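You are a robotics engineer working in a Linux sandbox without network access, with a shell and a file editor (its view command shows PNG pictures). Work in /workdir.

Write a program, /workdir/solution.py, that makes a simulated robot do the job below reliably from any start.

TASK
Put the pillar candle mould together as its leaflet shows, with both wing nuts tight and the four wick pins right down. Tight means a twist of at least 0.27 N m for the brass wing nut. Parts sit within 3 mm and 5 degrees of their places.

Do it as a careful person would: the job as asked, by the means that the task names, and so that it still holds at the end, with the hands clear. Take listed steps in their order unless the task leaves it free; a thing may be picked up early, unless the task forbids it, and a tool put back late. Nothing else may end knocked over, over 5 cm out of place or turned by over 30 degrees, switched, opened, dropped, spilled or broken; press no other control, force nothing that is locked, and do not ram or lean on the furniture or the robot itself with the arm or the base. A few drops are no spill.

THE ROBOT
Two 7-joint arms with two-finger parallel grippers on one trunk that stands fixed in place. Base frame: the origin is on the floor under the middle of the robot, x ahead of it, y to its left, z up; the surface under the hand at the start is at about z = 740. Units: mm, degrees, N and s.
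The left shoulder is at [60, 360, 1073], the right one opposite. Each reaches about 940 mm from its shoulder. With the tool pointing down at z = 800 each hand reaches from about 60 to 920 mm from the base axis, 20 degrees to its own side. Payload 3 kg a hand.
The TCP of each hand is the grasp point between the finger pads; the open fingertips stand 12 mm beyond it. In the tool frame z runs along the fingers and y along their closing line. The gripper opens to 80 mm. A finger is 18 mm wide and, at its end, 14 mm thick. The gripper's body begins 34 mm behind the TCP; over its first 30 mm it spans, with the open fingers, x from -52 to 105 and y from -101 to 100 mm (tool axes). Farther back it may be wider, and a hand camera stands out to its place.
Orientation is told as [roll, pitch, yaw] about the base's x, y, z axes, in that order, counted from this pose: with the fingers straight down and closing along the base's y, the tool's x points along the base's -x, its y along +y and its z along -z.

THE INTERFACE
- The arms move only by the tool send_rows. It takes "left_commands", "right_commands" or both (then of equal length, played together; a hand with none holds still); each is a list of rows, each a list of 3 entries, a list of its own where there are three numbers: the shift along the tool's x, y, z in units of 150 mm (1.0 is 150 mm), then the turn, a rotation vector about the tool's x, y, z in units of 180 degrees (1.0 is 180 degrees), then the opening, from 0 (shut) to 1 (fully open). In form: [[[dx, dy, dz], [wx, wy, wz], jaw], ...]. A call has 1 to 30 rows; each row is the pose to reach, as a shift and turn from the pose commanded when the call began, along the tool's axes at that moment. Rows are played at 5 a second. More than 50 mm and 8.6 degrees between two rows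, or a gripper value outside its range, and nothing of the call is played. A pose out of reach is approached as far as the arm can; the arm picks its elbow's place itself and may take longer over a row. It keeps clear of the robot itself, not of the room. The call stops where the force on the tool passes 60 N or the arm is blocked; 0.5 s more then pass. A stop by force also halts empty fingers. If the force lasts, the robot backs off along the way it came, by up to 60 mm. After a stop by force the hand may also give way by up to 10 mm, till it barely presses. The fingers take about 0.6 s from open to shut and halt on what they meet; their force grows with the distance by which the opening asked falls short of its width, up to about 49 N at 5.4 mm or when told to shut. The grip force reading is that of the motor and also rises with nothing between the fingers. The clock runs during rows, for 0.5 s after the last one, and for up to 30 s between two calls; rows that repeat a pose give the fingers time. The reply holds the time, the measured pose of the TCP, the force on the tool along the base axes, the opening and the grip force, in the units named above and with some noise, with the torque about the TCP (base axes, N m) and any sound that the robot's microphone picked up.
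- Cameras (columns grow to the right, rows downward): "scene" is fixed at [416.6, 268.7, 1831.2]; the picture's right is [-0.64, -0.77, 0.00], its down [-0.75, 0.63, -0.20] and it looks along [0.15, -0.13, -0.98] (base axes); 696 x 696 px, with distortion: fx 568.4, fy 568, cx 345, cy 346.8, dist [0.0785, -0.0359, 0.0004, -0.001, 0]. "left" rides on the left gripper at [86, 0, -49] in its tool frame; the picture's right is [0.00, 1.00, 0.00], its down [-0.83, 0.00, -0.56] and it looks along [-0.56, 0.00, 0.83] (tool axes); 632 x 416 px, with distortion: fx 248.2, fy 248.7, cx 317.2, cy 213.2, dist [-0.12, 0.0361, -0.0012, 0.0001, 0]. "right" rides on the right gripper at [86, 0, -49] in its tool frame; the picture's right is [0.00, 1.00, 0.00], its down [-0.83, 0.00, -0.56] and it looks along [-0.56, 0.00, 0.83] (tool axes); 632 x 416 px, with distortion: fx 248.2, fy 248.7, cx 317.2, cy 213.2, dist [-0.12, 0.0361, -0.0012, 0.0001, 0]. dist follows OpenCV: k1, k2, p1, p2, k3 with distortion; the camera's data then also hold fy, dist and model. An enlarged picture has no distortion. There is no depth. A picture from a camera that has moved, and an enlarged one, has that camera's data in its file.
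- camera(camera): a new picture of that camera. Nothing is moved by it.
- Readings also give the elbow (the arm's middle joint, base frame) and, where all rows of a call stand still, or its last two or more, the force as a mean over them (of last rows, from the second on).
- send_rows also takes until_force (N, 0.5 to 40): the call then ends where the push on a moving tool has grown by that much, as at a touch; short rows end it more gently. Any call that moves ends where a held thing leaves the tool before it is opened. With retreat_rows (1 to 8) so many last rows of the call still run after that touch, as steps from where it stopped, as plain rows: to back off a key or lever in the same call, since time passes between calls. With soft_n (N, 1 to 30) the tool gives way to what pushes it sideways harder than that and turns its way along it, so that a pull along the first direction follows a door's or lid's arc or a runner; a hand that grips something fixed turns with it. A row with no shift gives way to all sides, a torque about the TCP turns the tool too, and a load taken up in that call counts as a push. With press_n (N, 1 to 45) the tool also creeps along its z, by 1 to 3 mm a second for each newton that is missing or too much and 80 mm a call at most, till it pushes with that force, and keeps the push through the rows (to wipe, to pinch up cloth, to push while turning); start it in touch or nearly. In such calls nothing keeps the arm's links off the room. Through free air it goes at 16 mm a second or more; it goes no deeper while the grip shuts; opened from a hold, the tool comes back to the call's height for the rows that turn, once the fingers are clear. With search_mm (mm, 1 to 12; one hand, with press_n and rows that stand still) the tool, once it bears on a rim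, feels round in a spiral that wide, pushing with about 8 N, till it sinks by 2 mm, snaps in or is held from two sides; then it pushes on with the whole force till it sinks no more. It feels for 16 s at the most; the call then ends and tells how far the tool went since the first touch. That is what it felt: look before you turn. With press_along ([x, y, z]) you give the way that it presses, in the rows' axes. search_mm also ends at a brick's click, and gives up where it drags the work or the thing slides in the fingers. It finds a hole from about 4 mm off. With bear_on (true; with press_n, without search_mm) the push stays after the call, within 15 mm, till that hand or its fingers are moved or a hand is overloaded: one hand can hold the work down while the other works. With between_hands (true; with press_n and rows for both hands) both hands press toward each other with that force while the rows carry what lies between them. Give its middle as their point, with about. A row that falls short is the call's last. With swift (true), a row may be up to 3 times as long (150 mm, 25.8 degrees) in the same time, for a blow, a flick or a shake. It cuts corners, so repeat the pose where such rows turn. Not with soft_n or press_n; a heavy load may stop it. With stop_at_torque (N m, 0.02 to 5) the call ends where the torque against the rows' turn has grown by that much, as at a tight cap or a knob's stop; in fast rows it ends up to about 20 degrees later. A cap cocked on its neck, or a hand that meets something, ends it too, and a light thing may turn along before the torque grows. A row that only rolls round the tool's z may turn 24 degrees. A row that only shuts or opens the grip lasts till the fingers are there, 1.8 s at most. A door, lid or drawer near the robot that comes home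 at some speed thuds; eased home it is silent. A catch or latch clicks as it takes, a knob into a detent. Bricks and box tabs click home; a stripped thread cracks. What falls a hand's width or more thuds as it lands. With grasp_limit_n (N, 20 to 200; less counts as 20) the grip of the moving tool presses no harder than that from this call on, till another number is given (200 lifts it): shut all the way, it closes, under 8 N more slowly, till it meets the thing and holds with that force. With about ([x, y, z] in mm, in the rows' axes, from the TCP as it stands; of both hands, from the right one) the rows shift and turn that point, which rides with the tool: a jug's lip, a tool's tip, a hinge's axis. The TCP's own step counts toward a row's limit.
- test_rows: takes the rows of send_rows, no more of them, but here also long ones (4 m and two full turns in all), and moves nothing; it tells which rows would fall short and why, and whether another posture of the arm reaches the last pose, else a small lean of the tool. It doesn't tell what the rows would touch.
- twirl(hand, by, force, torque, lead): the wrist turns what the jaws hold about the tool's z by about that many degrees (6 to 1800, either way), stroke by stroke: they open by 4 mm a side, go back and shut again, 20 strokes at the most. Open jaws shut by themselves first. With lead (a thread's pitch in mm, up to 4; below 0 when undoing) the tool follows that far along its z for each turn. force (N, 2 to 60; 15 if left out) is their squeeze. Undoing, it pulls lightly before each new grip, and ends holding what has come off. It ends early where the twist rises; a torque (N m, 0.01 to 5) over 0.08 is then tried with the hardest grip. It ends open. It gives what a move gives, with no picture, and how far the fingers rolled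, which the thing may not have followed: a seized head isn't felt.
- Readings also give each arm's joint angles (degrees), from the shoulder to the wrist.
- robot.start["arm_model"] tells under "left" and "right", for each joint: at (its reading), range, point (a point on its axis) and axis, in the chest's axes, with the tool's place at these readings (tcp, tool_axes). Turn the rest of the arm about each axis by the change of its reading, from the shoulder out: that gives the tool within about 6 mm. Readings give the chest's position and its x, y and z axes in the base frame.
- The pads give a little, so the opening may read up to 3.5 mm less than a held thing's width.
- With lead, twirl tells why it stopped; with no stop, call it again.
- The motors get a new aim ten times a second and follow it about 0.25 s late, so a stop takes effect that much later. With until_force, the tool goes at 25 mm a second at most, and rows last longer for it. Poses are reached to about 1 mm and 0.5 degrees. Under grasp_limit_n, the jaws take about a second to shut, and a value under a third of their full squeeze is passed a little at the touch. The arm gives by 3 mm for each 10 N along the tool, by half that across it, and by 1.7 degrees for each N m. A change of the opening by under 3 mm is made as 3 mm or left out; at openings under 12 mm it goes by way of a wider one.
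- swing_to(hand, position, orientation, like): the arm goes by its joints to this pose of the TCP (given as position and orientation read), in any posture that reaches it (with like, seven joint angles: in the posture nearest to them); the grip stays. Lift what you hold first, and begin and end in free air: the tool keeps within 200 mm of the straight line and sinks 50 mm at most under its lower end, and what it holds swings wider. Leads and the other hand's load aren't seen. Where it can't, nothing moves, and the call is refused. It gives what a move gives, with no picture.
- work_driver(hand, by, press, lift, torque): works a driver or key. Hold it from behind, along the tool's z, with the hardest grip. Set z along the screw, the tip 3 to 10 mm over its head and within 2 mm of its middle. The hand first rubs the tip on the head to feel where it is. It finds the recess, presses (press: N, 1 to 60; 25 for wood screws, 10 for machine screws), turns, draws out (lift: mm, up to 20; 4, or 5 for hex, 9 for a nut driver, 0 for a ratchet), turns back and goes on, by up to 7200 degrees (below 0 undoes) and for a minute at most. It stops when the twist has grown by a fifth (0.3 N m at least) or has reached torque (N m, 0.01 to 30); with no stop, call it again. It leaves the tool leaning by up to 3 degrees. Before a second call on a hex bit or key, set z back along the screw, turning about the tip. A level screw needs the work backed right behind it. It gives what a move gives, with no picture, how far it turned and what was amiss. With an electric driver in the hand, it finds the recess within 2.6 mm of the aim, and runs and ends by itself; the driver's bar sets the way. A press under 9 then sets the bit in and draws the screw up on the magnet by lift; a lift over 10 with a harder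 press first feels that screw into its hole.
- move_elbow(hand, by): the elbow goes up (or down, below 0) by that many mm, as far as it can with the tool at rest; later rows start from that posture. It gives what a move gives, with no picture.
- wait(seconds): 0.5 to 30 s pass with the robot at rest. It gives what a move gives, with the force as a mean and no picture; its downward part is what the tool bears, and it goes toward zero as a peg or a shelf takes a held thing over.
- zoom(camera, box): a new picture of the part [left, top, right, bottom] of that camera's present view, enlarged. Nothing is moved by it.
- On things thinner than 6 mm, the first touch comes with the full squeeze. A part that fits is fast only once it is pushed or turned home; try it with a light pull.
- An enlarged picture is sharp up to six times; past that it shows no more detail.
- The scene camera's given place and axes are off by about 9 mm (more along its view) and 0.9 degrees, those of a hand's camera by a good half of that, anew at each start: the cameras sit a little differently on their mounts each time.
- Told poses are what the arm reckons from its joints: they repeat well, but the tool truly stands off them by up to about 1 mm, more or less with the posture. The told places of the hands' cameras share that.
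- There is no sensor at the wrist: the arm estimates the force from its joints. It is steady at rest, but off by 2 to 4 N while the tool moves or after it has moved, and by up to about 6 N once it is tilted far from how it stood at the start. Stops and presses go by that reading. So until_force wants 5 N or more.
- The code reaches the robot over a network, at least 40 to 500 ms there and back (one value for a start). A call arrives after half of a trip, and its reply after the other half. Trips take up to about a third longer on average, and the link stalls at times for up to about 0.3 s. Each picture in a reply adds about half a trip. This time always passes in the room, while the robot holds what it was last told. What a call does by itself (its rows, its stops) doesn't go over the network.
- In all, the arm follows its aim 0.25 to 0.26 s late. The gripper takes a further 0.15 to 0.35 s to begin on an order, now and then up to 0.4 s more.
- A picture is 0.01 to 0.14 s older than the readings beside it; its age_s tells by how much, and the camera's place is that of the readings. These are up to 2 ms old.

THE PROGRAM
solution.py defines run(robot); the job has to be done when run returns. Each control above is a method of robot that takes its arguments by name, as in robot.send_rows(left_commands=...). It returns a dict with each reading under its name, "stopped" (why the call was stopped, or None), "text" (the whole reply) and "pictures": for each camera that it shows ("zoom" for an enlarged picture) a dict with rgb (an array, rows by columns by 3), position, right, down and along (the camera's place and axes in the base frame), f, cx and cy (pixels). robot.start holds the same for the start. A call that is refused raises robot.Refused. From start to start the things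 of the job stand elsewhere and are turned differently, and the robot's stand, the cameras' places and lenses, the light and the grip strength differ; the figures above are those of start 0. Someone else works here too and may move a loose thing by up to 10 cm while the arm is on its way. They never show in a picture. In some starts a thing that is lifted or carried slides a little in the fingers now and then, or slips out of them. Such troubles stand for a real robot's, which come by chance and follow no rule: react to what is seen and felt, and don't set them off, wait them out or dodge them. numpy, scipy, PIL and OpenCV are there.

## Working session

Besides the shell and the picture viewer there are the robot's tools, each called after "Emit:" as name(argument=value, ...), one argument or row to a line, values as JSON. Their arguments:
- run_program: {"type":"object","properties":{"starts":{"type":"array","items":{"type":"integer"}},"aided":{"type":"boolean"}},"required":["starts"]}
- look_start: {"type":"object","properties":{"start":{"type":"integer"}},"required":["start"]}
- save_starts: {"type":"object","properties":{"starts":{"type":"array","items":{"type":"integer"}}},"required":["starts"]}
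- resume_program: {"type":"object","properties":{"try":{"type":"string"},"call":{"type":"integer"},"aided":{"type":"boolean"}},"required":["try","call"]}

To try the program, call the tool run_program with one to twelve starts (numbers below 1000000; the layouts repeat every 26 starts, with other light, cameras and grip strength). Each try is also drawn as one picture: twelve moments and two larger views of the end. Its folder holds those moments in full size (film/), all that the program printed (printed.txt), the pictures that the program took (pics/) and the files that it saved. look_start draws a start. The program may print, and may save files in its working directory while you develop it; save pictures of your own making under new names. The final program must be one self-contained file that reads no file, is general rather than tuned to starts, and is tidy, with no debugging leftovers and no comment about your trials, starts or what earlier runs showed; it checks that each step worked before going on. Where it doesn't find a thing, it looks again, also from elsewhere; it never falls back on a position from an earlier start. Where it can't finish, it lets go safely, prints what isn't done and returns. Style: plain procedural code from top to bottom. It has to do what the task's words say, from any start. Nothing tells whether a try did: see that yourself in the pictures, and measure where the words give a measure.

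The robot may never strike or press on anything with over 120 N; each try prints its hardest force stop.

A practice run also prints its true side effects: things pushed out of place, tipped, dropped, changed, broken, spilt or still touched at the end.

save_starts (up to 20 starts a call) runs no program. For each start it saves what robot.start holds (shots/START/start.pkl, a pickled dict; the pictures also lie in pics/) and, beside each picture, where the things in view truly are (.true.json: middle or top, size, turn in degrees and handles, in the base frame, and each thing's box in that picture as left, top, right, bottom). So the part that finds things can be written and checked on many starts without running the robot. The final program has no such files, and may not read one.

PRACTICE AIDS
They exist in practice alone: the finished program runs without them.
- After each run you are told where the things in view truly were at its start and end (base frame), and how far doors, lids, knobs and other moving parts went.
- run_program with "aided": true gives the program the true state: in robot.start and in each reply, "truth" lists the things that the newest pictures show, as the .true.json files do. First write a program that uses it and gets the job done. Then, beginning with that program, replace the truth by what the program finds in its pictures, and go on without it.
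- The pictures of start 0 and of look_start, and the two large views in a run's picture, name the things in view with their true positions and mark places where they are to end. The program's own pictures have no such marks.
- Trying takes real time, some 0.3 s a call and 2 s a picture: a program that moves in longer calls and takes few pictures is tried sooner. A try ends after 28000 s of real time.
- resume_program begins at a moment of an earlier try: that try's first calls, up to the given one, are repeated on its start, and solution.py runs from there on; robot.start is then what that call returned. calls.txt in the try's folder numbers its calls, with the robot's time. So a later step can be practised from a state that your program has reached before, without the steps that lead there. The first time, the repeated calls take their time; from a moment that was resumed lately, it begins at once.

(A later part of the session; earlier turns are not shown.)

```bash
cd /workdir/dev; cat p6_handle.py
```

```text
# ---------------------------------------------------------------- picking up and putting down

def extent(part):
    return carry(part.pose, np.vstack(solids_of(part.kind)))


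def middle_of(part):
    """The middle of a part, or of a pin's knob."""
    return carry(part.pose, solids_of("pin")[0]).mean(0) if part.kind == "pin" else extent(part).mean(0)


def in_front(view, piece, part):
    points = extent(part)
    return piece[:, 2].max() > points[:, 2].max() - 8 and length(piece - view.eye[0]).min() < length(points - view.eye[0]).min()


def in_holder(pose):
    return lean(pose) < 6 and (abs(carry(inverse(S.holder), pose[0])) < (90, 27, 20)).all()


def in_tube(pose):
    """Whether a pin with this pose stands in one of the mould's tubes, so that the guide hides its lower end."""
    x, y, z = carry(inverse(S.stand), pose[0])
    return S.tight and lean(pose) < 10 and abs(x) < 100 and abs(y) < 19 and HOME["pin"] - 4 < z < HOME["guide"]


def supposed(kind, pose):
    return SimpleNamespace(kind=kind, pose=pose, held=None, seat=None)


def visible_shape(part):
    """A part's shape, less what is sunk in the mould or the holder, and squashed if it is rubber in a grip."""
    shape, scale, floor = SHAPES[part.kind], 1, vec(-np.inf, -np.inf, 0)
    if part.kind == "plug" and part.held is not None:
        scale = (1, (reading(part.hand, "opening") + 1.5) / WIDTH["plug"], 1)
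    free_pin = part.kind == "pin" and part.held is None
    if part.kind in ("plug", "guide", "pin") and part.seat is not None or free_pin and in_tube(part.pose):
        floor[2] = S.table + HOME[part.kind] + ENTRY[part.kind] - part.pose[0][2]
    elif free_pin and in_holder(part.pose):
        floor[2] = HOLDER_TOP - PIN_IN_HOLDER
        shape = shape_of(shape.solids + [ring(3.6, 0)])
    return shape_of([np.maximum(solid * scale, floor) for solid in shape.solids],
                    [mark * scale for mark in shape.marks], shape.shades)


def sight(part, views, spread, reach, axes=np.eye(3), needed=0.5):
    """Fits a part's pose to some pictures. Returns whether the part is there."""
    pieces = rods(S.stand) + silhouettes(part)
    blockers = [piece for piece in pieces if any(in_front(view, piece, part) for view in views)]
    pose, quality, _ = fit(views, visible_shape(part), part.pose, spread, reach, blockers, axes)
    if quality > needed:
        part.pose = pose
    return quality > needed


def postures(kind):
    """The ways that a part may stand, lie or lean, as rotations."""
    step = 9 if kind == "pin" else 22.5
    slants = np.arange(step, {"pin": 118, "tube": 91}.get(kind, 179), step)
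    axes = [(yaw, slant) for slant in slants for yaw in np.arange(0, 360, step / np.sin(np.radians(slant)))]
    if kind == "plate":
        return turn("ZYZ", [(yaw, 0, 0) for yaw in range(-178, 1, 2)])
    if kind == "nut":
        ways = [(yaw, slant, 0) for slant in (0, 180) for yaw in range(0, 180, 15)]
        ways += [(yaw, 90, roll) for yaw in range(0, 360, 15) for roll in (71, 90, 109)]
        return turn("ZYZ", ways + [(*axis, roll) for axis in axes[::2] for roll in (0, 45, 90, 135)])
    return turn("ZYZ", [(*axis, 0) for axis in [(0, 0)] + axes + [(0, 180)] * (kind in ("plug", "guide"))])


def colouring(part, view):
    """Where a picture shows a part's colour that no other part of its kind accounts for."""
    others = [carry(other.pose, solid) for other in S.parts for solid in solids_of(other.kind)
              if other.kind == part.kind and other is not part and other.sure]
    return colour_match(part.kind, *hues(view, np.log(view.soft + 12))) * ~(view.hidden | cover(view, others, 3))


def patches(kind, views, colours, points):
    """How plainly the two best pictures show a patch of a part's colour and size at each of these points."""
    scores = []
    for view, colour in zip(views, colours):
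        radius = PATCH[kind] * view.lens["f"] / np.percentile(length(points - view.eye[0]), 20)
        patch = cv2.GaussianBlur(colour, (0, 0), 0.6 * radius) - cv2.GaussianBlur(colour, (0, 0), 1.5 * radius)
        u, v = np.int32(project(view, points).round().clip(-1, patch.shape[::-1])).T
        scores.append(np.pad(patch, (0, 1))[v, u])
    return np.sort(scores, axis=0)[-2:].sum(0)


def best_offset(views, shape, pose, offsets):
    """The one of some offsets of a pose that the pictures' edges bear out best."""
    votes = np.zeros(len(offsets))
    for view in views:
        edge, normals, shades = (values[::3] for values in outline(view, shape, pose, ()))
        if len(edge) >= 10:
            step = 1.4 * scale_at(view, carry(pose, edge))
            pixels = project(view, np.vstack(carry(pose, edge) + offsets[:, None])).reshape(len(offsets), -1, 2)
            votes += np.sqrt(contrast(cv2.GaussianBlur(view.soft, (0, 0), 0.6 * step), pixels, normals * step, shades)).mean(1)
    return offsets[votes.argmax()]


def posed_at(kind, middle, axes):
    """The pose with a part's middle at a place, or over it if the table is in the way."""
    trial = supposed(kind, (np.zeros(3), axes))
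    x, y, z = middle - middle_of(trial)
    return vec(x, y, max(z, S.table - extent(trial)[:, 2].min())), axes


def guesses(kind, views, colours, place):
    """Sets of poses near a place for a part that is looked for, the likeliest set first."""
    if kind in ("plate", "tube"):  # bare metal has no colour of its own
        poses = [posed_at(kind, place, axes) for axes in postures(kind)]
        yield poses
        atop = carry(S.stand, block(range(-90, 91, 3), range(-9, 10, 3), [HOME["plate"] + WIDTH["tube"] / 2]))
        atop = atop[length(atop - place) < 80]
        if kind == "tube" and len(atop):
            lying = [posed_at(kind, atop[0], axes) for axes in turn("ZY", [(yaw, 90) for yaw in range(0, 180, 10)])]
            yield [(pose[0] + best_offset(views, SHAPES[kind], pose, atop - atop[0]), pose[1]) for pose in lying]
        offsets = block(range(-54, 55, 3), range(-54, 55, 3), range(-16, 33, 8))
        yield [(pose[0] + best_offset(views, SHAPES[kind], pose, offsets), pose[1]) for pose in poses]
        return
    knobs = carry(S.stand, block(np.add.outer(SEATS, range(-12, 13, 2)).ravel(), range(-12, 13, 2), range(121, 150, 3)))
    if kind == "pin" and S.tight and length(knobs - place).min() < 60:  # it may stand in a guide
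        yield [posed_at(kind, knob, np.eye(3)) for knob in knobs[np.argsort(-patches(kind, views, colours, knobs))[:60]]]
    points = block(place[0] + np.arange(-90, 91, 3), place[1] + np.arange(-90, 91, 3), S.table + np.arange(5, 150, 3))
    for _ in range(3):
        patch = points[(patches(kind, views, colours, points) * (1 - length(points - place) / 300)).argmax()]
        yield [posed_at(kind, patch, axes) for axes in postures(kind)]
        blobs = [cv2.connectedComponents(np.uint8(colour > 0.2))[1] for colour in colours]
        colours = [colour * ~np.isin(blob, blob[cover(view, [patch + ring(PATCH[kind], 0)], 0)])
                   for view, colour, blob in zip(views, colours, blobs)]


def recognise(part, views, place):
    """The pose of a part near a place that explains the pictures best, as (quality, pose)."""
    kind, blockers, reach = part.kind, rods(S.stand), 6 if part.kind == "pin" else 12
    colours, found = [colouring(part, view) for view in views], []
    for poses in guesses(kind, views, colours, place):
        trials = [supposed(kind, pose) for pose in poses]
        for trial in sorted(trials, key=lambda one: -support(views, visible_shape(one), one.pose, blockers, reach))[:10]:
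            screens = [piece for piece in silhouettes(part) if any(in_front(view, piece, trial) for view in views)]
            pose, quality, _ = fit(views, visible_shape(trial), trial.pose, (8, 8, 8, 12, 12, 12), reach, blockers + screens)
            solids = [carry(pose, solid) for solid in solids_of(kind)]
            if kind not in ("tube", "plate"):
                inside = [colour[cover(view, solids[:1], 0)] for view, colour in zip(views, colours)]
                quality *= ramp(min(pixels.sum() / max(len(pixels), 1) for pixels in inside), 0.05, 0.25)
            quality *= not taken(part, middle_of(supposed(kind, pose)))
            found.append((quality - max(S.table - 1.5 - np.vstack(solids)[:, 2].min(), 0) / 20, pose))
        if max(quality for quality, _ in found) > 0.72:
            break
    return max(found, key=lambda entry: entry[0])


def taken(part, place):
    """Whether another part of the same kind is known to be at a place, and not just under it."""
    offsets = [place - middle_of(other) for other in S.parts if other.kind == part.kind and other is not part and other.sure]
    return any(length(offset[:2]) < PATCH[part.kind] and offset[2] < PATCH[part.kind] / 2 for offset in offsets)


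def stood_on_table(pose):
    return upright([*pose[0][:2], S.table], heading(pose[1][:, 0]))


def examine(part, place):
    """Looks closely at a place from two sides. Returns whether the part is near it, in whatever posture."""
    for _ in range(2):
        views = []
        for vantage in vantages("left", place) or vantages("right", place):
            S.jaw[vantage.hand] = 80
            travel(vantage.hand, vantage.position, vantage.attitude)
            views.append(look(vantage.hand, place, {"plate": 160, "pin": 120}.get(part.kind, 85)))
        quality, pose = recognise(part, views, place) if views else (0, part.pose)
        aimed, place = place, middle_of(supposed(part.kind, pose))
        print("EXAMINE", part.kind, quality, place, lean(pose))
        if quality > 0.8 or quality < 0.5 or length(place - aimed) < 25:
            break
    if quality < 0.6:
        return False
    if part.kind == "pin" and in_tube(pose):  # the knob alone does not tell its lean
        pose = posed_at("pin", place, np.eye(3))
    part.pose = stood_on_table(pose) if lean(pose) < 5 and pose[0][2] < S.table + 4 and part.kind != "pin" else pose
    return True


def confirm(part):
    """Looks how a part has come to lie where it was put."""
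    if not examine(part, vec(*middle_of(part)[:2], S.table + PATCH[part.kind])):
        raise Trouble("the " + part.kind + " did not stay where it was put")
    part.sure = True


def gripped(part, hand):
    """Whether the opening suits the part. Rubber squashes, and a pin may be held by its shaft."""
    return -{"plug": 28.0, "pin": 12.2}.get(part.kind, 4.5) < reading(hand, "opening") - WIDTH[part.kind] < 4


def sight_held_pin(pin, view):
    """Fits a held pin to a picture, but for its swing between the pads, which its outline hardly tells."""
    shape = shape_of([carry(pin.held, solid) for solid in SHAPES["pin"].solids])
    for slack, needed in ((1, 0.6), (3, 0.45)):
        pose, quality, _ = fit([view], shape, view.tool, (0.2, 0.6, 1.5 * slack, 0.6 * slack, 0.3, 0.1), 6 * slack, (), pin.pose[1])
        if quality > needed:
            pin.pose = chain(pose, pin.held)
            pin.held = chain(inverse(view.tool), pin.pose)
            return True
    return False


def tip_contrasts(view, holds):
    """For ways that a pin may lie in the fingers: how a picture changes across its tip, and across both flanks behind it."""
    tips, shafts = (project(view, carry(view.tool, np.array([carry(held, z * UP) for held in holds]))) for z in (0, 10))
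    along = (shafts - tips) / length(shafts - tips)[:, None] * scale_at(view, carry(view.tool, holds[0][0][None]))

    def tone(ups, sides=(-0.7, 0, 0.7)):
        pixels = [tips + up * along + side * along[:, ::-1] * (1, -1) for up in ups for side in sides]
        return np.log(25 + sample(view.soft, pixels).mean(0))
    flanks = [length(tone((1.5, 2.5), [1.1 * side]) - tone((1.5, 2.5), [2.7 * side])) for side in (-1, 1)]
    return length(tone((0.5, 1.2)) - tone((-0.5, -1.2))), np.min(flanks, 0)


def find_tip(pin, view):
    """Measures the swing of a held pin by its tip, as seen against three different backgrounds."""
    hand, start, views = pin.hand, S.at[pin.hand], [view]
    for side, up in ((20, 10), (-9, 22)):
        move(hand, start + side * view.tool[1][:, 1] + up * UP)
        pin.pose = chain(tool_pose(hand), pin.held)
        views.append(look(hand, extent(pin), 20))
    angles = np.arange(-12, 12, 0.15)
    holds = [chain((np.zeros(3), turn("y", angle)), pin.held) for angle in angles]
    ends, flanks = np.exp(np.log(0.03 + np.array([tip_contrasts(one, holds) for one in views])).mean(0))
    scores = np.sqrt(ends * [flanks[max(k - 16, 0):k + 1].min() for k in range(len(angles))]) * (1 - abs(angles) / 20)
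    print("TIP", angles[scores.argmax()], scores.max(), scores[abs(angles - angles[scores.argmax()]) > 1.5].max(), S.att[hand][1])
    if scores.max() > 0.12:  # else the knob hides it
        pin.held = holds[scores.argmax()]


def check_load(part):
    """Measures how a part lies in the fingers. Returns the picture, or None if the part is not made out."""
    part.pose = chain(tool_pose(part.hand), part.held)
    if not gripped(part, part.hand):
        raise Trouble("the " + part.kind + " has left the fingers")
    view = look(part.hand, extent(part), 20 if part.kind == "pin" else 12)
    if part.kind == "pin":
        return view if sight_held_pin(part, view) else None
    spread = vec(2, 0.4, 2, 0.4, 3, 3 if part.kind == "nut" else 0.6)
    for slack, needed in ((1, 0.65), (3, 0.65 if part.kind == "plate" else 0.4)):
        if sight(part, [view], spread * slack, 6 * slack, view.tool[1], needed):
            shift, axes = chain(inverse(view.tool), part.pose)
            ray = shift - S.mount[part.hand][0]
            part.held = shift + LOOKS_NEARER.get(part.kind, 0) * ray / length(ray), axes
            return view
    return None


def lowest_tip(attitude):
    """From the TCP to about where the tips of the shut fingers are lowest."""
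    corners = block((-9, 9), (-14, 14), (TIP,)) @ frame(attitude).T
    return np.average(corners, 0, np.exp(-corners[:, 2] / 2))


def floor_under(part):
    return S.table if part.kind == "plate" else max(extent(part)[:, 2].min(), S.table)


def grip_point(part, attitude, lower=0):
    """Where the TCP holds a part: on its axis, but high enough for the finger tips to clear what it lies on."""
    point, upward = carry(part.pose, (0, 0, GRIP_HEIGHT[part.kind] - lower)), frame(attitude)[2]
    if part.kind == "nut" and lean(part.pose) > 45:  # one wing tip may lie on the table
        point -= lowest_tip(attitude) * (1, 1, 0)
    return vec(*point[:2], max(point[2], floor_under(part) + 0.8 + abs(upward) @ (9, 0, TIP)))


def grip_yaw(part):
    return heading(part.pose[1][:, 0]) + 90 if part.kind in KEYED else heading(part.pose[1][:, 2])


def tilt_cost(part, yaw, tilt):
    """How ill a tilt suits a grip. A lying part is best taken so that tilting the tool can stand it up."""
    slant, axes = lean(part.pose), part.pose[1]
    towards = np.cos(np.radians(yaw - heading(axes[:, 2])))
    if slant <= ASKEW:
        return abs(tilt - towards * slant) / 10 + 4 * (tilt != 0) + slant * (1 - abs(towards)) / 2
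    if slant >= 180 - ASKEW:
        return min(abs(tilt - 52), abs(tilt + 30))
    if part.kind == "nut" and abs(tilt) > 25 and abs(axes[2, 0]) > 0.14:  # the pads' corners would miss the lower wing
        return np.inf
    least_lean = slant - towards * tilt - (55 if towards < 0 else 45 if part.kind in ("tube", "pin") else 30)
    if least_lean > FALLS_UPRIGHT[part.kind]:
        return abs(tilt) / 10 + 25
    return abs(tilt) / 10 + max(least_lean, 0) / 4 + 10 * (part.kind == "nut" and abs(tilt) > 20)


def makeshift_grips(pin, hand):
    """The ways to grip a lying pin across its shaft, or by the two ends of its knob with a finger over the shaft."""
    for yaw, skew, tilt in block(grip_yaw(pin) + np.arange(-360, 361, 180), (0, -12, 12, -24, 24), range(-50, 51, 10)):
        cost = 40 + abs(tilt) / 10 + abs(skew) + 60 * (hand == "right")
        across, lengthwise = (yaw + skew, tilt, 0), (yaw + skew + 90, tilt, 0)
        for lower in (0, 35, 60, 85, 105):
            yield hand, grip_point(pin, across, lower), across, cost
        for aside in (0, -5, 5):
            yield hand, middle_of(pin) - frame(lengthwise) @ (aside, 0, TIP + 2.4), lengthwise, cost + 15 + abs(aside)


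def grips(part, hand):
    """The ways to grip a part."""
    slant, choices, tilts = lean(part.pose), yaws(hand, part.pose[0]), [*range(-50, 51, 10), 52]
    if part.kind in KEYED or ASKEW < slant < 180 - ASKEW:
        choices, tilts = grip_yaw(part) + np.arange(-360, 361, 180), range(-50, 56, 5)
    for yaw in choices:
        for tilt in tilts:
            position, cost = grip_point(part, (yaw, tilt, 0)), tilt_cost(part, yaw, tilt) + 60 * (hand == "right")
            if cost < np.inf:
                yield hand, position, (yaw, tilt, 0), cost
            if slant <= ASKEW and abs(tilt) >= 20 and part.kind in ("plug", "tube", "guide"):  # the very tips reach farther
                yield hand, position + 7 * np.sign(tilt) * turn("z", yaw)[:, 0], (yaw, tilt, 0), cost + 15
    if part.kind == "pin" and slant > 45:
        yield from makeshift_grips(part, hand)


def best_grip(part):
    return cheapest([grip for hand in SIDE for grip in grips(part, hand)], WIDTH[part.kind] + 13, part)


def hover(way):
    """The place above a pose from where a part is looked at, as high as the arm reaches."""
    heights = [height for height in (70, 55, 40) if stretch(way.hand, way.position + height * UP, way.attitude) < FULL_STRETCH]
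    return way.position + max(heights, default=30) * UP


def approach(part, way):
    """Goes above a pose at a part and looks where exactly the part is, from elsewhere if it is hidden from there."""
    opening, place = S.jaw[way.hand], middle_of(part)
    travel(way.hand, hover(way), way.attitude)
    spread = (5, 5, 0.2, 1.5, 1.5, 3) if part.kind == "pin" or lean(part.pose) > 5 else (5, 5, 0.2, 0.1, 0.1, 3)
    if not sight(part, [look(way.hand, extent(part), 25)], spread, 12):
        part.sure = examine(part, place)
        if not part.sure or length(middle_of(part) - place) > 12:
            raise Trouble("the " + part.kind + " is not where it was")
        S.jaw[way.hand] = opening
        travel(way.hand, hover(way), way.attitude)


def edge_distance(points):
    """How far places lie from the left edge of the table."""
    return S.bench_width - carry(inverse(S.bench), points)[..., 1]


def rolls(part):
    return part.kind in ("tube", "pin") and lean(part.pose) > 45


def touches(part, short):
    """The ways to set the shut finger tips on the top of a part, so far short of its middle, or flat on a pin's shaft."""
    top = vec(*middle_of(part)[:2], min(extent(part)[:, 2].max(), floor_under(part) + (17 if part.kind == "plug" else 99)))
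    slants = (0, 9, -9, 15, -15, 22, -22, 29, -29, 36, -36)
    for hand in SIDE:
        outward = turn("z", bearing(hand, top))[:, 0]
        for attitude in block(yaws(hand, top, 8), (*slants, 44, 52), slants):
            cost, down = length(attitude[1:]) / 10 + 10 * (hand == "right"), frame(attitude)[:, 2]
            if part.kind == "pin":
                for along in (15, 35, 55, 75):
                    lift = 2 + TIP * abs(down @ part.pose[1][:, 2])
                    yield hand, carry(part.pose, (0, 0, along)) - TIP * down + lift * UP, attitude, cost + abs(attitude[2]) / 2
            elif part.kind != "guide" or abs(attitude[1] * attitude[2]) > 200:  # only a corner catches between the spokes
                yield hand, top - lowest_tip(attitude) - short * outward, attitude, cost


def pushes(part, shift):
    """The ways to set the shut fingers down about 10 mm behind a part, to push it in this direction."""
    ahead, middle = shift / length(shift), middle_of(part)
    behind = middle + (((extent(part) - middle) @ ahead).min() - 22) * ahead
    for hand in SIDE:
        for attitude in block(heading(shift) + np.arange(-360, 361, 90), (0, 15, -15, 25, -25, 45), (0, 15, -15)):
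            position = vec(*behind[:2], floor_under(part) + 2.5) - lowest_tip(attitude)
            yield hand, position, attitude, abs(attitude[1]) / 10 + abs(attitude[2]) / 3 + 10 * (hand == "right")


def helpful_shifts(part):
    """The clear ways along the table to places where a part can be gripped, the best first."""
    pose, points, around, found = part.pose, extent(part)[::5] + 2 * UP, obstacles(part), []
    grazing = min(gaps(points, around).min(), 0) - 3
    for direction in ring(1, 0)[::3] @ (turn("z", grip_yaw(part)) if rolls(part) else S.stand[1]).T:
        for distance in (40, 80, 130, 200, 280):
            part.pose = pose[0] + distance * direction, pose[1]
            on_table = edge_distance(extent(part)).min() > 20 and extent(part)[:, 0].min() > 340
            if not on_table or gaps(swept(points, distance * direction), around).min() < grazing:
                break
            grip = best_grip(part)
            found += [(grip.cost + distance / 10, distance * direction)] if grip else []
            if grip and grip.cost < 15:
                break
    part.pose = pose
    return [shift for _, shift in sorted(found, key=lambda entry: entry[0])]


def best_stroke(part, short):
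    """How to slide a part to where it can be gripped, as (way, stroke, whether it is pushed rather than dragged by its top)."""
    shifts, around = helpful_shifts(part), obstacles(part)
    for shift in shifts[:20]:
        stroke = shift * (1 + 10 / length(shift))
        way = cheapest(pushes(part, shift), 0, part, stroke)
        if way and cheapest([(way.hand, way.position, way.attitude, 0)], 0):
            return way, stroke, True
    ways = [way for way in touches(part, short) if in_reach(*way[:3]) and gaps(hull_points(*way[:3], 0), around).min() > 0.5]
    shifts = [shift for shift in shifts if not rolls(part) or abs(wrap(heading(shift) - grip_yaw(part), 180)) < 5]
    for shift in shifts + [25 * shift / length(shift) for shift in shifts]:
        way = cheapest(ways, 0, part, shift)
        if way:
            return way, shift, False
    return None


def draw_in(part, way, stroke, pushing):
    """Slides a part that cannot be gripped where it lies towards a place where it can."""
    hand, planned, S.jaw[way.hand] = way.hand, extent(part).mean(0), 60
    approach(part, way)
    position = way.position + extent(part).mean(0) - planned
    if length(position - way.position) > 2.5 and not cheapest([(hand, position, way.attitude, 0)], 0, part):
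        return
    set_jaws(hand, 0)
    go(hand, vec(*position[:2], S.at[hand][2]))
    part.sure = False
    move(hand, position - (0 if pushing else 15) * UP, step=3, until_force=7)
    if S.at[hand][2] > position[2] + 6:
        S.balked.append((position, way.attitude))
        raise Trouble("the fingers do not get down to the " + part.kind)
    position[2] = S.at[hand][2] - (0 if pushing else 3)
    go(hand, position)
    move(hand, position + stroke, step=4, until_force=15)
    go(hand, S.at[hand] + 50 * UP)
    part.pose = part.pose[0] + stroke * (0.9 if pushing else 0.6), part.pose[1]
    confirm(part)


def pick(part, grip):
    """Grips a part. Returns False if the grip does not suit the part as it is seen from close by."""
    hand, attitude = grip.hand, grip.attitude
    offset, planned = grip.position - grip_point(part, attitude), grip_yaw(part)
    S.jaw[hand] = WIDTH[part.kind] + 13
    approach(part, grip)
    position = grip_point(part, attitude) + offset
    if part.kind in KEYED or ASKEW < lean(part.pose) < 180 - ASKEW:
        attitude[0] += wrap(grip_yaw(part) - planned, 180)
    if not cheapest([(hand, position, attitude, 0)], S.jaw[hand], part):
        return False
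    go(hand, vec(*position[:2], position[2] + 25 if grip.gap > 8 else S.at[hand][2]), attitude)
    part.sure = False
    if move(hand, position, step=8, until_force=10) and length(S.at[hand] - position) > 2.5:
        S.balked.append((position, attitude))
        raise Trouble("the fingers do not get down to the " + part.kind)
    set_jaws(hand, 0, grasp_limit_n=20 if part.kind == "nut" and lean(part.pose) > 45 else 200)
    if not gripped(part, hand):
        set_jaws(hand, WIDTH[part.kind] + 13)
        raise Trouble("the grip on the " + part.kind + " failed")
    shift, axes = chain(inverse(tool_pose(hand)), part.pose)
    if part.kind == "pin" or part.kind not in KEYED and lean(part.pose) > 5:
        square = axes[:, 2] * ((1, 0, 1) if abs(axes[1, 2]) < 0.7 else (0, 1, 0))
        straighten = Rotation.align_vectors([square], [axes[:, 2]])[0].as_matrix()
        shift, axes = straighten @ shift, straighten @ axes
    shift[1] = -GRIP_HEIGHT[part.kind] * axes[1, 2]
    part.hand, part.held = hand, (shift, axes if part.kind in KEYED else axes @ turn("z", heading(axes[1]) - 90))
    return True


def carrying(part, place, yaw):
    """The tool's position and attitude that stand a held part upright at a place."""
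    x, y, z = part.held[1][:, 2]
    attitude = vec(yaw, heading((np.hypot(y, z), x)), heading((-z, -y)))
    return place - frame(attitude) @ part.held[0], attitude


def let_go(part):
    hand = part.hand
    part.pose = chain(tool_pose(hand), part.held)
    set_jaws(hand, WIDTH[part.kind] + 11)
    part.held = None
    go(hand, S.at[hand] + 60 * UP, step=20)


def free_spots(near):
    """Places on the table with much room round them, that the left hand reaches from straight above."""
    around = obstacles()
    tall = np.vstack([around[around[:, 7] > S.table + 30], slab(S.stand, (148, 37), ROD_TOP)])
    spots = block(np.arange(460, 740, 20), np.arange(-100, 520, 20), (S.table,))
    spots = spots[edge_distance(spots) > 70]
    room = np.array([min(gaps(spot[None], around).min() + 45, gaps(spot[None], tall).min(), 115) for spot in spots])
    worth = room - length(spots - near) / 40 - (length((spots - SHOULDER["left"])[:, :2]) - 720).clip(0)
    for _ in range(6):
        best = spots[worth.argmax()]
        yield best, (115 - worth.max()) / 10
        worth[length(spots - best) < 70] = -np.inf


def load_points(part, position, attitude):
    return carry(chain((position, frame(attitude)), part.held), np.vstack(solids_of(part.kind)))


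def resting(part, spot, attitude):
    """Where the tool has to be for its load to touch the table at a spot."""
    points = load_points(part, np.zeros(3), attitude)
    return spot - (*points[:, :2].mean(0), points[:, 2].min())


def regrip_cost(kind, spot, top):
    """How awkward it is to stand up a part that lies at a spot with its top to that heading."""
    yaw, tilt = (top, 50) if kind in ("tube", "pin") else (top + 180, -15)
    ways = [[("left", spot + 17 * UP, (wrap(yaw + off + 60) - 60, tilt, 0), 0)] for off in (-15, 15)]
    return sum(getattr(cheapest(way, WIDTH[kind] + 13), "cost", 50) for way in ways)


def landings(part):
    """The ways to put a held part down: upright, else on its side, else as it was taken."""
    x, _, z = part.held[1][:, 2]
    erect, hand, around = heading((-z, x)), part.hand, obstacles()
    for spot, crowding in free_spots(part.pose[0]):
        again = {}
        for tilt in {S.att[hand][1].round(), *range(-55, 66, 5), erect if abs(erect) < 55 else 0}:
            slant = lean(chain((spot, frame((0, tilt, 0))), part.held))
            if slant < FALLS_UPRIGHT[part.kind]:
                cost = slant
            elif (0 if part.kind == "pin" else 78) < slant < 101 or abs(slant - lean(part.pose)) < 3:
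                cost = 100 + abs(slant - 87) + 3 * max(slant - 92, 0)
            else:
                continue
            drop = max(S.table + 1.5 - resting(part, spot, (0, tilt, 0))[2] - (HAND @ frame((0, tilt, 0))[2]).min(), 0)
            for yaw in yaws(hand, spot, 15) if drop < (9 if lean(part.pose) > 135 else 1) else ():
                attitude, extra = (yaw, tilt, 0), crowding + drop
                position = resting(part, spot, attitude) + drop * UP
                if cost >= 100:  # it has to be taken up again as it will lie
                    top = round(heading(frame(attitude) @ part.held[1][:, 2]) / 15) * 15
                    if top not in again:
                        again[top] = regrip_cost(part.kind, spot, top)
                    extra += again[top]
                if gaps(load_points(part, position, attitude), around).min() > 10:
                    yield hand, position, attitude, cost + extra


def set_down(part):
    """Puts a held part down on a free spot, as nearly upright as the hand can."""
    landing = cheapest(landings(part), WIDTH[part.kind] + 11)
    if not landing:
        raise Trouble("there is no room to put the " + part.kind + " down")
    hand, attitude = part.hand, landing.attitude
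    spot = landing.position - resting(part, np.zeros(3), attitude)
    travel(hand, landing.position + 12 * UP, attitude)
    beyond = 0.7 if check_load(part) else 8
    move(hand, resting(part, spot, attitude) - beyond * UP, step=3, until_force=8)
    let_go(part)
    if lean(part.pose) < 6 and part.kind != "pin":
        part.pose, part.sure = stood_on_table(part.pose), True
    else:
        confirm(part)
```

```bash
cd /workdir/dev; cat p7_build.py
```

```text
# ---------------------------------------------------------------- putting parts in their places

def occupant(kind, seat):
    return next((part for part in S.parts if part.kind == kind and part.seat == seat), None)


def host_of(kind, seat):
    """The part that receives this one; None where the stand does."""
    return occupant(HOST.get(kind), 0 if HOST.get(kind) == "plate" else seat)


def home(kind, seat):
    """Where a part's foot belongs: centred on what receives it."""
    host, centre = host_of(kind, seat), carry(S.stand, (seat, 0, 0))
    if host and kind != "nut":
        centre = carry(host.pose, (seat * (kind == "guide"), 0, 0))
    return vec(*centre[:2], S.table + HOME[kind])


def on_mould(part):
    points = np.vstack([extent(part), extent(part).mean(0)])
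    return (abs(carry(inverse(S.stand), points)[:, :2]) < (140, PLATE_WIDTH / 2)).all(1).any()


def sits_at(part, place, short, slack=2.8):
    off = part.pose[0] - place
    return length(off - np.clip(off[2], 0, short) * UP) < slack and lean(part.pose) < 4


def seen_in_place(part, views=None, short=0.0):
    """Whether a part is seen in its place in the mould, or at most that much short of it."""
    place, nut = home(part.kind, part.seat), part.kind == "nut"
    guess = upright(place + np.clip(part.pose[0][2] - place[2], 0, short) * UP, heading((part.pose if nut else S.stand)[1][:, 0]))
    spread = (0.7, 0.7, 2, 0.3, 0.3, 10) if nut else (1.5, 1.5, 0.3 + short / 4, 0.7, 0.7, 1)
    for angle in range(0, 180 if nut else 1, 20):
        part.pose = chain(guess, upright((0, 0, 0), angle))
        views = views or [look(part.hand, extent(part), 15)]
        if sight(part, views, spread, 3 + short / 3, needed=0.6 if nut else 0.5):
            return sits_at(part, place, short)
    return False


def shift_mould(pose):
    for part in S.parts:
        if part.seat is not None:
            part.pose = chain(pose, chain(inverse(S.stand), part.pose))
    S.stand = pose


def look_at_mould():
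    """Pictures of the mould from both its long sides. Notes where it stands now."""
    views, across = [], heading(S.stand[1][:, 0]) + vec(-90, 90)
    S.jaw["left"] = 80
    for yaw in sorted(across, key=lambda angle: abs(angle - S.att["left"][0])):
        travel("left", S.stand[0] + 190 * UP, (yaw, 0, 0))
        views.append(look("left", carry(S.stand, block((-150, 150), (-40, 40), (0, ROD_TOP))), 10))
    for reach in (12, 0):
        pose, quality, _ = fit(views, SHAPES["stand"], S.stand, (4, 4, 0.05, 0.02, 0.02, 2), reach, rods(S.stand) + silhouettes())
        if quality < 0.45:
            raise Trouble("the stand is not where it was")
        shift_mould(pose)
    return views


def best_seating(part, seat):
    """The best way to hold a part in its place, or None if this grip does not allow any."""
    kind, hand, place = part.kind, part.hand, home(part.kind, seat)
    choices = {"plate": heading(S.stand[1][:, 0]) + vec(-90, 90), "nut": [bearing(hand, place) + 70]}
    ways = [carrying(part, place + {"plate": 5, "pin": 21}.get(kind, 1) * UP, yaw) for yaw in choices.get(kind, yaws(hand, place, 6))]
    if length(ways[0][1][1:]) > (57 if kind in ("plate", "pin") else 23) or hand == "right" and kind not in ("plate", "pin"):
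        return None
    if kind == "pin" and length(part.held[0]) < 95:  # held by its shaft
        return None
    return cheapest([(hand, *way, 0) for way in ways], WIDTH[kind] + 11)


def neighbours(part, moved):
    """The loose parts round this one that can be taken and have not been moved yet, the nearest first."""
    others = [other for kind in ("plug", "tube", "guide") for other in loose(kind) if all(other is not one for one in [part, *moved])]
    others.sort(key=lambda other: length(other.pose[0] - part.pose[0]))
    return [other for other in others if length(other.pose[0] - part.pose[0]) < 250 and best_grip(other)]


def in_the_way(other, part):
    """Whether a part could be gripped if the other one were gone."""
    pose, other.pose = other.pose, upright((0, 0, 0))
    grip, other.pose = best_grip(part), pose
    return bool(grip)


def make_room(part, moved):
    """Moves what keeps the hand from a part, or else slides the part itself: by its near side only if nothing else helps."""
    others = neighbours(part, moved)
    culprits = [other for other in others if in_the_way(other, part)]
    for short in () if culprits else (0,) if others else (0, 4, 8):
        stroke = best_stroke(part, short)
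        if stroke:
            return draw_in(part, *stroke)
    if not others:
        raise Trouble("there is no room to grip the " + part.kind)
    other = (culprits or others)[0]
    if pick(other, best_grip(other)):
        set_down(other)
        moved.append(other)


def take(part):
    """Takes a part up, after making room for the hand if need be."""
    moved = []
    for _ in range(14):
        grip = best_grip(part)
        if not grip:
            make_room(part, moved)
        elif pick(part, grip):
            return
    raise Trouble("the " + part.kind + " cannot be taken up")


def fetch(part, seat):
    """Takes a part up so that it can go into its place, by way of a better spot if need be. Returns the yaw for it."""
    for _ in range(6):
        take(part)
        seating = best_seating(part, seat)
        if seating:
            return seating.attitude[0]
        set_down(part)
    raise Trouble("no grip on the " + part.kind + " suits its place")


def stand_nuts_up():
    """Stands lying nuts up on free spots while the mould is still too low to be in the way."""
    for nut in loose("nut"):
        grip = lean(nut.pose) > 45 and best_grip(nut)
        if grip and grip.cost < 50 and pick(nut, grip):
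            set_down(nut)


def start_thread(nut, place, yaw):
    """Gives a held nut its first turn on the rod and pulls lightly. Returns whether the thread has taken."""
    for angle in (60, 120, 180, 240):
        go("left", *carrying(nut, place - (0.5 + THREAD_PITCH * angle / 360) * UP, yaw - angle), rest=0)
    pause()
    low = reading("left", "position")
    go("left", low + 2.5 * UP, rest=3)
    print("PULL", reading("left", "position") - low, reading("left", "contact_force"))
    rise = reading("left", "position")[2] - low[2]
    go("left", low)
    return rise < 1.3


def arm_error(part, seat, view):
    """How far off its known place the mould appears from the arm's present posture."""
    host = host_of(part.kind, seat)
    shape, pose = (visible_shape(host), host.pose) if host else (SHAPES["stand"], S.stand)
    blockers = [piece for piece in rods(S.stand) + silhouettes(host) if piece[:, 2].max() > pose[0][2] + 12]
    seen, quality, _ = fit([view], shape, pose, (0.3, 0.3, 0.01, 0.01, 0.01, 0.01), 0, blockers)
    print("ARM", seen[0] - pose[0], quality)
    if part.kind == "pin" and quality < 0.45:
        raise Trouble("the guide for the pin is not in its place")
    return (seen[0] - pose[0]) * (quality > 0.6 and length(seen[0] - pose[0]) < 2)


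def insert(part, seat, yaw):
    """Lowers a held part into its place, feeling for it, and lets go."""
    kind, hand, place = part.kind, part.hand, home(part.kind, seat)
    short = LATER.get(kind, 0)
    position, attitude = carrying(part, place, yaw)
    travel(hand, position + (ENTRY[kind] + 12) * UP, attitude)
    for offset in ((0, 0), (0, 0), (1, 0), (-1, 0), (0, 1), (0, -1), (2.4, 0), (-2.4, 0), (0, 2), (0, -2)):
        view = check_load(part)
        if not view:
            raise Trouble("the " + kind + " is not made out in the fingers")
        if kind == "pin":
            find_tip(part, view)
        if kind == "plate":
            yaw += wrap(heading(S.stand[1][:, 0]) - heading(frame(carrying(part, place, yaw)[1]) @ part.held[1][:, 0]), 180)
        target = place + arm_error(part, seat, view) + turn("z", yaw)[:, :2] @ offset
        position, attitude = carrying(part, target, yaw)
        go(hand, position + (ENTRY[kind] + 4) * UP, attitude)
        move(hand, position + (short - 5) * UP, step=5 if kind == "pin" else 2.5, until_force=14 if kind == "plate" else 8)
        if kind == "plug" and HIGHEST[kind] < reading(hand, "position")[2] - position[2] < 3:  # it may fit tightly
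            print("REST firm", reading(hand, "position")[2] - position[2])
            move(hand, S.at[hand] - 16 * UP, step=1.5, until_force=25)
        rest = reading(hand, "position")[2] - position[2]
        print("REST", kind, rest - short, reading(hand, "contact_force"))
        if not gripped(part, hand):
            raise Trouble("the " + part.kind + " left the fingers")
        if rest < short + HIGHEST.get(kind, 3) and (kind != "nut" or start_thread(part, target + short * UP, yaw)):
            part.seat = seat
            return let_go(part)
        go(hand, position + (ENTRY[kind] + 8) * UP, step=10)
    raise Trouble("the " + kind + " does not go into its place")


def twist_borne(hand):
    """Lets go of a nut and returns the twist that it bore. Each move shifts the reading, so the arm stays still."""
    readings = []
    for _ in range(2):
        pause()
        readings.append(reading(hand, "torque")[2])
    set_jaws(hand, NUT_OPENING + 8)
    pause()
    print("TWIST", min(readings) - reading(hand, "torque")[2], np.array(readings), tool_attitude(hand)[0])
    return min(readings) - reading(hand, "torque")[2]


def twist_home(hand, end):
    """Pushes a nut round by its wings, at most to that yaw. Returns whether it has come tight."""
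    place, idle, twist, tight = S.at[hand], reading(hand, "torque")[2], 0, False
    for _ in range(50):
        S.jaw[hand] = NUT_CAGE
        if twist < TIGHT / 2:
            move(hand, place, (end, 0, 0), swing=5, rest=0, stop_at_torque=TIGHT_ENOUGH, grasp_limit_n=35)
        move(hand, place, (S.att[hand][0] - 1.3, 0, 0), rest=0)
        twist = reading(hand, "torque")[2] - idle
        print("TW", np.array([twist]), tool_attitude(hand)[0].round(1), reading(hand, "opening"))
        tight = twist > TIGHT and twist_borne(hand) > TIGHT_ENOUGH
        if tight or S.att[hand][0] < end + 1:
            break
    S.jaw[hand] = NUT_OPENING + 8 * tight
    return tight


def screw_down(nut, hand, gap=None):
    """Turns a nut half a turn at a time, with the fingers beside its wings: to that gap over the plate, or else tight."""
    place, heights = home("nut", nut.seat), np.zeros(0)
    end = bearing(hand, place) - (150 if hand == "left" else 75)
    nut.hand, S.jaw[hand] = hand, NUT_OPENING
    go_round(hand, vec(*place[:2], nut.pose[0][2] + 40), (end, 0, 0))
    for _ in range(20 if gap else 7):
        if not seen_in_place(nut, None, LATER["nut"]):
            raise Trouble("the nut is not seen on its rod")
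        heights, wings = np.r_[heights[-3:], nut.pose[0][2] - place[2]], heading(nut.pose[1][:, 0])
        to_go = (heights.mean() - gap) / THREAD_PITCH * 360 if gap else np.inf
        print("NUT", nut.pose[0] - place, wings, heights.mean())
        if to_go < 60:
            return
        touch, foot = end + 40 + (wings - WING_PLAY - end - 40) % 180, place + heights.mean() * UP
        go(hand, None, (touch + 24, 0, 0), swing=23)
        raise_elbow(hand)
        go(hand, foot + 17 * UP, step=5, until_force=10)
        if gap:
            move(hand, None, (max(end, touch - to_go), 0, 0), swing=23, stop_at_torque=0.45)
        tight = not gap and twist_home(hand, end)
        yaw = S.att[hand][0]
        if move(hand, None, (yaw + 8, 0, 0), rest=0):  # the arm may take this for losing a load, and stop once
            go(hand, None, (yaw + 8, 0, 0), rest=0)
        heights -= THREAD_PITCH * (touch - yaw) / 360
        nut.pose = upright(place + heights.mean() * UP, yaw + WING_PLAY)
        go(hand, foot + 40 * UP)
        if tight:
            return
    raise Trouble("the nut does not go down")


def over_own_nut(hand):
    """The pose over the nut on a hand's side, with the fingers across the plate and the camera away from the other hand."""
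    return home("nut", OWN_ROD[hand]) + 45 * UP, vec(heading(S.stand[1][:, 0]) + 180 * (hand == "right"), 0, 0)


def stand_by(hand):
    S.jaw[hand] = PLATE_WIDTH + 16
    go_round(hand, *over_own_nut(hand))


def hold_mould(hand):
    """Grips the end of the plate by its edges."""
    go(hand, home("nut", OWN_ROD[hand]) + 2 * UP, step=5, until_force=10)
    if abs(set_jaws(hand, 0, grasp_limit_n=35) - PLATE_WIDTH) > 4:
        raise Trouble("the grip on the plate failed")


def release_mould(hand):
    set_jaws(hand, PLATE_WIDTH + 16)
    go(hand, S.at[hand] + 43 * UP, step=25)


def bring_mould_in_reach():
    """Slides the mould a little towards the right hand if that does not reach its nut."""
    for _ in range(3):
        place, attitude = over_own_nut("right")
        place += 2 * turn("z", bearing("right", place))[:, 0]
        shift = within_reach("right", place, [attitude]) - place
        if not shift.any():
            return
        stand_by("left")
        hold_mould("left")
        go("left", S.at["left"] + shift * (1 + 10 / length(shift)), step=3)  # the far end lags behind
        release_mould("left")
        shift_mould((S.stand[0] + shift, S.stand[1]))
        look_at_mould()


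def true_up_camera(hand):
    """Corrects a camera that was calibrated from afar, by where it shows the nut under the hand."""
    nut = occupant("nut", OWN_ROD[hand])
    known, view = nut.pose, look(hand, extent(nut), 15)
    if sight(nut, [view], (3, 3, 3, 0.3, 0.3, 10), 8, needed=0.6):
        S.mount_error[hand][:3] += (known[0] - nut.pose[0]) @ view.told[1]
    nut.pose = known


def tighten_nuts():
    """Tightens the nuts by turns, each with the hand on its side while the other hand holds the mould."""
    bring_mould_in_reach()
    for hand in SIDE:
        stand_by(hand)
    true_up_camera("right")
    for hand in ("right", "left") * 2:
        hold_mould(OTHER[hand])
        screw_down(occupant("nut", OWN_ROD[hand]), hand)
        release_mould(OTHER[hand])
        stand_by(hand)
    S.tight = True
    seen_in_place(occupant("plate", 0), look_at_mould())


def joggle_pin(hand, top):
    """Lifts a pin that has stuck askew a little, from two sides in turn, so that the flat pads set it upright."""
    for yaw in (bearing(hand, top) - SIDE[hand] * vec(0, 90)):
        S.jaw[hand] = WIDTH["pin"] + 11
        go(hand, top + 3 * UP, (yaw, 0, 0), swing=23)
        go(hand, top - 12 * UP, step=3, until_force=10)
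        set_jaws(hand, 0, grasp_limit_n=200)
        go(hand, top - 5 * UP, step=3)
        set_jaws(hand, WIDTH["pin"] + 11)
    go(hand, top + 10 * UP)
    set_jaws(hand, 0)


def press_down(part):
    """Presses a tube or a pin home with the finger tips, and feels how high it stands."""
    opening, height = (0, PIN_LENGTH) if part.kind == "pin" else (28, TUBE_HEIGHT)
    top = home(part.kind, part.seat) + (height + TIP) * UP
    way = cheapest([(hand, top, (yaw, 0, 0), 9 * (hand != part.hand)) for hand in SIDE for yaw in yaws(hand, top)], opening, part)
    if not way:
        raise Trouble("there is no room to press the " + part.kind + " down")
    part.hand, S.jaw[way.hand] = way.hand, opening
    travel(way.hand, top + 45 * UP, way.attitude)
    set_jaws(way.hand, opening)
    go(way.hand, top + (LATER.get(part.kind, 0) + 12) * UP)
    for force in (10, 25, 40):
        touched = move(way.hand, top - (5 + force / 2.5) * UP, step=2.5, until_force=force)
        rest = reading(way.hand, "position")[2] - top[2]
        print("PRESS", rest, reading(way.hand, "contact_force"), S.reply.get("sound"))
        go(way.hand, top + (max(rest, 0) + 3) * UP)
        if rest < 0.8:
            break
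        if part.kind == "pin" and force == 25 and rest > 2.5:
            joggle_pin(way.hand, top + rest * UP)
    part.pose = upright(home(part.kind, part.seat) + max(rest, 0) * UP)
    S.jaw[way.hand] = opening + 35
    go(way.hand, top + 45 * UP)
    if not touched or abs(rest) > 2.5:
        raise Trouble("the " + part.kind + " does not go right down")


def check_guide(guide):
    """Looks at a guide once more before its pin is fetched."""
    guide.hand, S.jaw["left"] = "left", 50
    travel("left", guide.pose[0] + 80 * UP, (S.att["left"][0], 0, 0))
    if not seen_in_place(guide):
        raise Trouble("a guide is no longer in its place")


def fit_part(kind, seat):
    """Fills one place of the mould and checks it."""
    part = occupant(kind, seat)
    views = look_at_mould() if part and kind not in LATER else None
    if not part:
        if kind == "pin":
            check_guide(host_of(kind, seat))
        part = min(loose(kind), key=lambda one: getattr(best_grip(one), "cost", 2000) - 1000 * on_mould(one))
        insert(part, seat, fetch(part, seat))
    if kind == "nut":  # a nut that bears on the plate alone would lever it off the other rod
        park("right")
        screw_down(part, "left", 1.4)
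        S.tight = False
    if kind in ("tube", "pin"):
        press_down(part)
    if not seen_in_place(part, views):
        raise Trouble("the " + kind + " is not seen in its place")
    part.done = part.sure = True
```

```bash
cd /workdir/dev; cat p8_main.py
```

```text
# ---------------------------------------------------------------- after a setback

def clear_hand(hand):
    """Puts down what a hand holds, opens it and lifts it."""
    pause()
    resync(hand)
    part = load_of(hand)
    if part:
        part.pose = chain(tool_pose(hand), part.held)
        if gripped(part, hand):
            try:
                return set_down(part)
            except Trouble as trouble:
                print("While putting down:", trouble)
                if gripped(part, hand):
                    move(hand, vec(*S.at[hand][:2], S.table + 8), until_force=8)
        part.held = None
    set_jaws(hand, min(reading(hand, "opening") + 8, 80))
    go(hand, vec(*S.at[hand][:2], max(S.at[hand][2], S.table + 170)), step=20)


def find_mould():
    """Pictures of the mould, which is looked for from above if it has moved far."""
    try:
        return look_at_mould()
    except Trouble:
        kind, top = ("plate", HOME["nut"]) if occupant("plate", 0) else ("stand", STAND_TOP)
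        place, axes = find_bar(overview(), kind, top)[1]
        shift_mould((vec(*place[:2], S.table), axes @ turn("z", 180 * (axes[:, 0] @ S.stand[1][:, 0] < 0))))
        return look_at_mould()


def audit_mould(views):
    """Checks the uppermost parts of the mould. Those that are not in place count as loose again."""
    roofed = any(part.kind == "plate" and on_mould(part) for part in S.parts)
    for kind, seat in reversed([(kind, seat) for kind, seats in PLACES.items() for seat in seats]):
        part, hosts = occupant(kind, seat), [host_of(other.kind, other.seat) for other in S.parts if other.seat is not None]
        if not part or any(host is part for host in hosts) or kind == "tube" and roofed:
            continue
        part.sure = seen_in_place(part, views, 0 if part.done else LATER.get(kind, 0))
        if not part.sure:
            print("A", kind, "is not in its place.")
            part.seat, part.done = None, False


def overview(shift=(0, 0, 0)):
    S.jaw["left"] = 80
    travel("left", *LOOKOUTS[0])
    return look_round(shift)


def audit_loose_parts():
    """Doubts the loose parts that are no longer seen where they were."""
    views = overview()
    for kind in ("plug", "tube", "nut", "guide"):
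        places = [xy for _, xy in spot(views, kind)]
        for part in loose(kind):
            part.sure &= any(length(xy - middle_of(part)[:2]) < 10 for xy in places)
    holder = find_holder(views)[1]
    if length(holder[0] - S.holder[0]) > 15:
        for pin in [pin for pin in loose("pin") if in_holder(pin.pose)]:
            pin.pose, pin.sure = chain(holder, chain(inverse(S.holder), pin.pose)), False
        S.holder = holder


def changed(kind, view, before):
    """Where a picture differs from the first one from that lookout, or where a part of this kind lay then."""
    tone, near = np.log(view.soft + 12), np.ones((5, 5))
    tone -= np.median(tone - before, axis=(0, 1))
    excess = np.maximum(tone - cv2.dilate(before, near), cv2.erode(before, near) - tone).max(2)
    alike = [carry(pose, solid) for other, pose in S.laid_out if other == kind for solid in solids_of(kind)]
    return np.maximum(cv2.dilate(ramp(excess, 0.1, 0.2), near), cover(view, alike, 4))


def strays(part, views, compare):
    """The places that look like a lost part, the likeliest first. With compare, only where something has changed."""
    if part.kind == "plate":
        return [find_bar(views, "plate", top)[1][0] + 4 * UP for top in (PLATE_ON_REST, HOME["nut"])]
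    colours = [colouring(part, view) * (changed(part.kind, view, before) if compare else 1)
               for view, before in zip(views, S.first_tones)]
    points = block(np.arange(200, 1000, 4), np.arange(-400, 700, 4), S.table + np.arange(8, 130, 8))
    points = points[abs(carry(inverse(S.bench), points)[:, 1] - S.bench_width / 2 + 90) < S.bench_width / 2 + 100]
    scores = patches(part.kind, views, colours, points) * (1 - length(points - part.pose[0]) / 1500)
    scores *= 1 - (points[:, 2] - S.table) / 600
    standing = [vec(*xy, S.table + TUBE_HEIGHT / 2) for score, xy in spot(views, "tube") if score > 0.3]
    places = [place for place in standing if part.kind == "tube" and not taken(part, place)]
    while scores.max() > 0.12 and len(places) < 6:
        places.append(points[scores.argmax()])
        print("STRAY", places[-1], scores.max())
        scores[length((points - places[-1]) * (1, 1, 0.4)) < 50] = 0
    return places


def search(part):
    """Looks for a part under where it was last, then all over the table from several places."""
    place, tried = middle_of(part), []
    if not in_holder(part.pose):
        around, radius = obstacles(part), PATCH[part.kind]
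        while place[2] > S.table + radius and gaps(place[None], around).min() > radius / 2:
            place[2] -= 1
    if examine(part, place):
        return
    for shift in SHIFTS:
        places = strays(part, overview(shift), not any(shift))
        fresh = [place for place in places if all(length(place - old) > 30 for old in tried)][:3]
        tried += fresh
        if any(examine(part, place) for place in fresh):
            return
    raise Trouble("a " + part.kind + " is nowhere to be seen")


def locate(part):
    """Finds a part whose pose is in doubt, and notes if it has come to lie in a place of the mould that is due."""
    search(part)
    for kind, seat in open_places():
        if kind == part.kind == kind_due() and not occupant(kind, seat):
            if sits_at(part, home(kind, seat), LATER.get(kind, 0), 5.5 if kind == "pin" else 2.8):
                part.seat = seat
    part.sure = True


def kind_due():
    return next((kind for kind, _ in open_places()), None)


def open_places():
    return [(kind, seat) for kind, seats in PLACES.items() for seat in seats if not getattr(occupant(kind, seat), "done", False)]


def gather():
    """Finds the loose parts that are in doubt, and takes stray ones off the mould. Returns whether any lay on it."""
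    for part in S.parts:
        if part.seat is None and not part.sure:
            locate(part)
    left_there = ("plate", "pin") if kind_due() == "pin" else ("plate",)  # these go straight to their places
    astray = [part for part in S.parts if part.seat is None and part.kind not in left_there and on_mould(part)]
    for part in sorted(astray, key=lambda part: -middle_of(part)[2]):
        take(part)
        set_down(part)
    return bool(astray)


def look_things_over():
    for hand in SIDE:
        clear_hand(hand)
    views = find_mould()
    if open_places():
        audit_loose_parts()
    audit_mould(look_at_mould() if gather() else views)


def assemble():
    """Fills the places in the leaflet's order, and looks everything over after a setback and at the end."""
    doubt, mishaps = False, 0
    while S.setbacks < 8 and mishaps < 25:
        try:
            if doubt or not open_places():
                look_things_over()
            gather()
            if not open_places():
                return
            kind, seat = open_places()[0]
            if kind == "tube":
                stand_nuts_up()
            if kind == "guide" and not S.tight:
                tighten_nuts()
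            fit_part(kind, seat)
            doubt, S.setbacks = False, 0
        except (Trouble, S.robot.Refused) as trouble:
            print("Setback:", trouble)
            doubt, mishaps, S.setbacks = True, mishaps + 1, S.setbacks + 1


def run(robot):
    begin(robot)
    try:
        survey()
        assemble()
        for hand in SIDE:
            clear_hand(hand)
            park(hand)
    except (Trouble, robot.Refused) as trouble:
        print("Stopped:", trouble)
    missing = [kind for kind, _ in open_places()] + ["tightening the nuts"] * (not S.tight)
    print("Not done: " + ", ".join(missing) if missing else "The mould is put together.")
```

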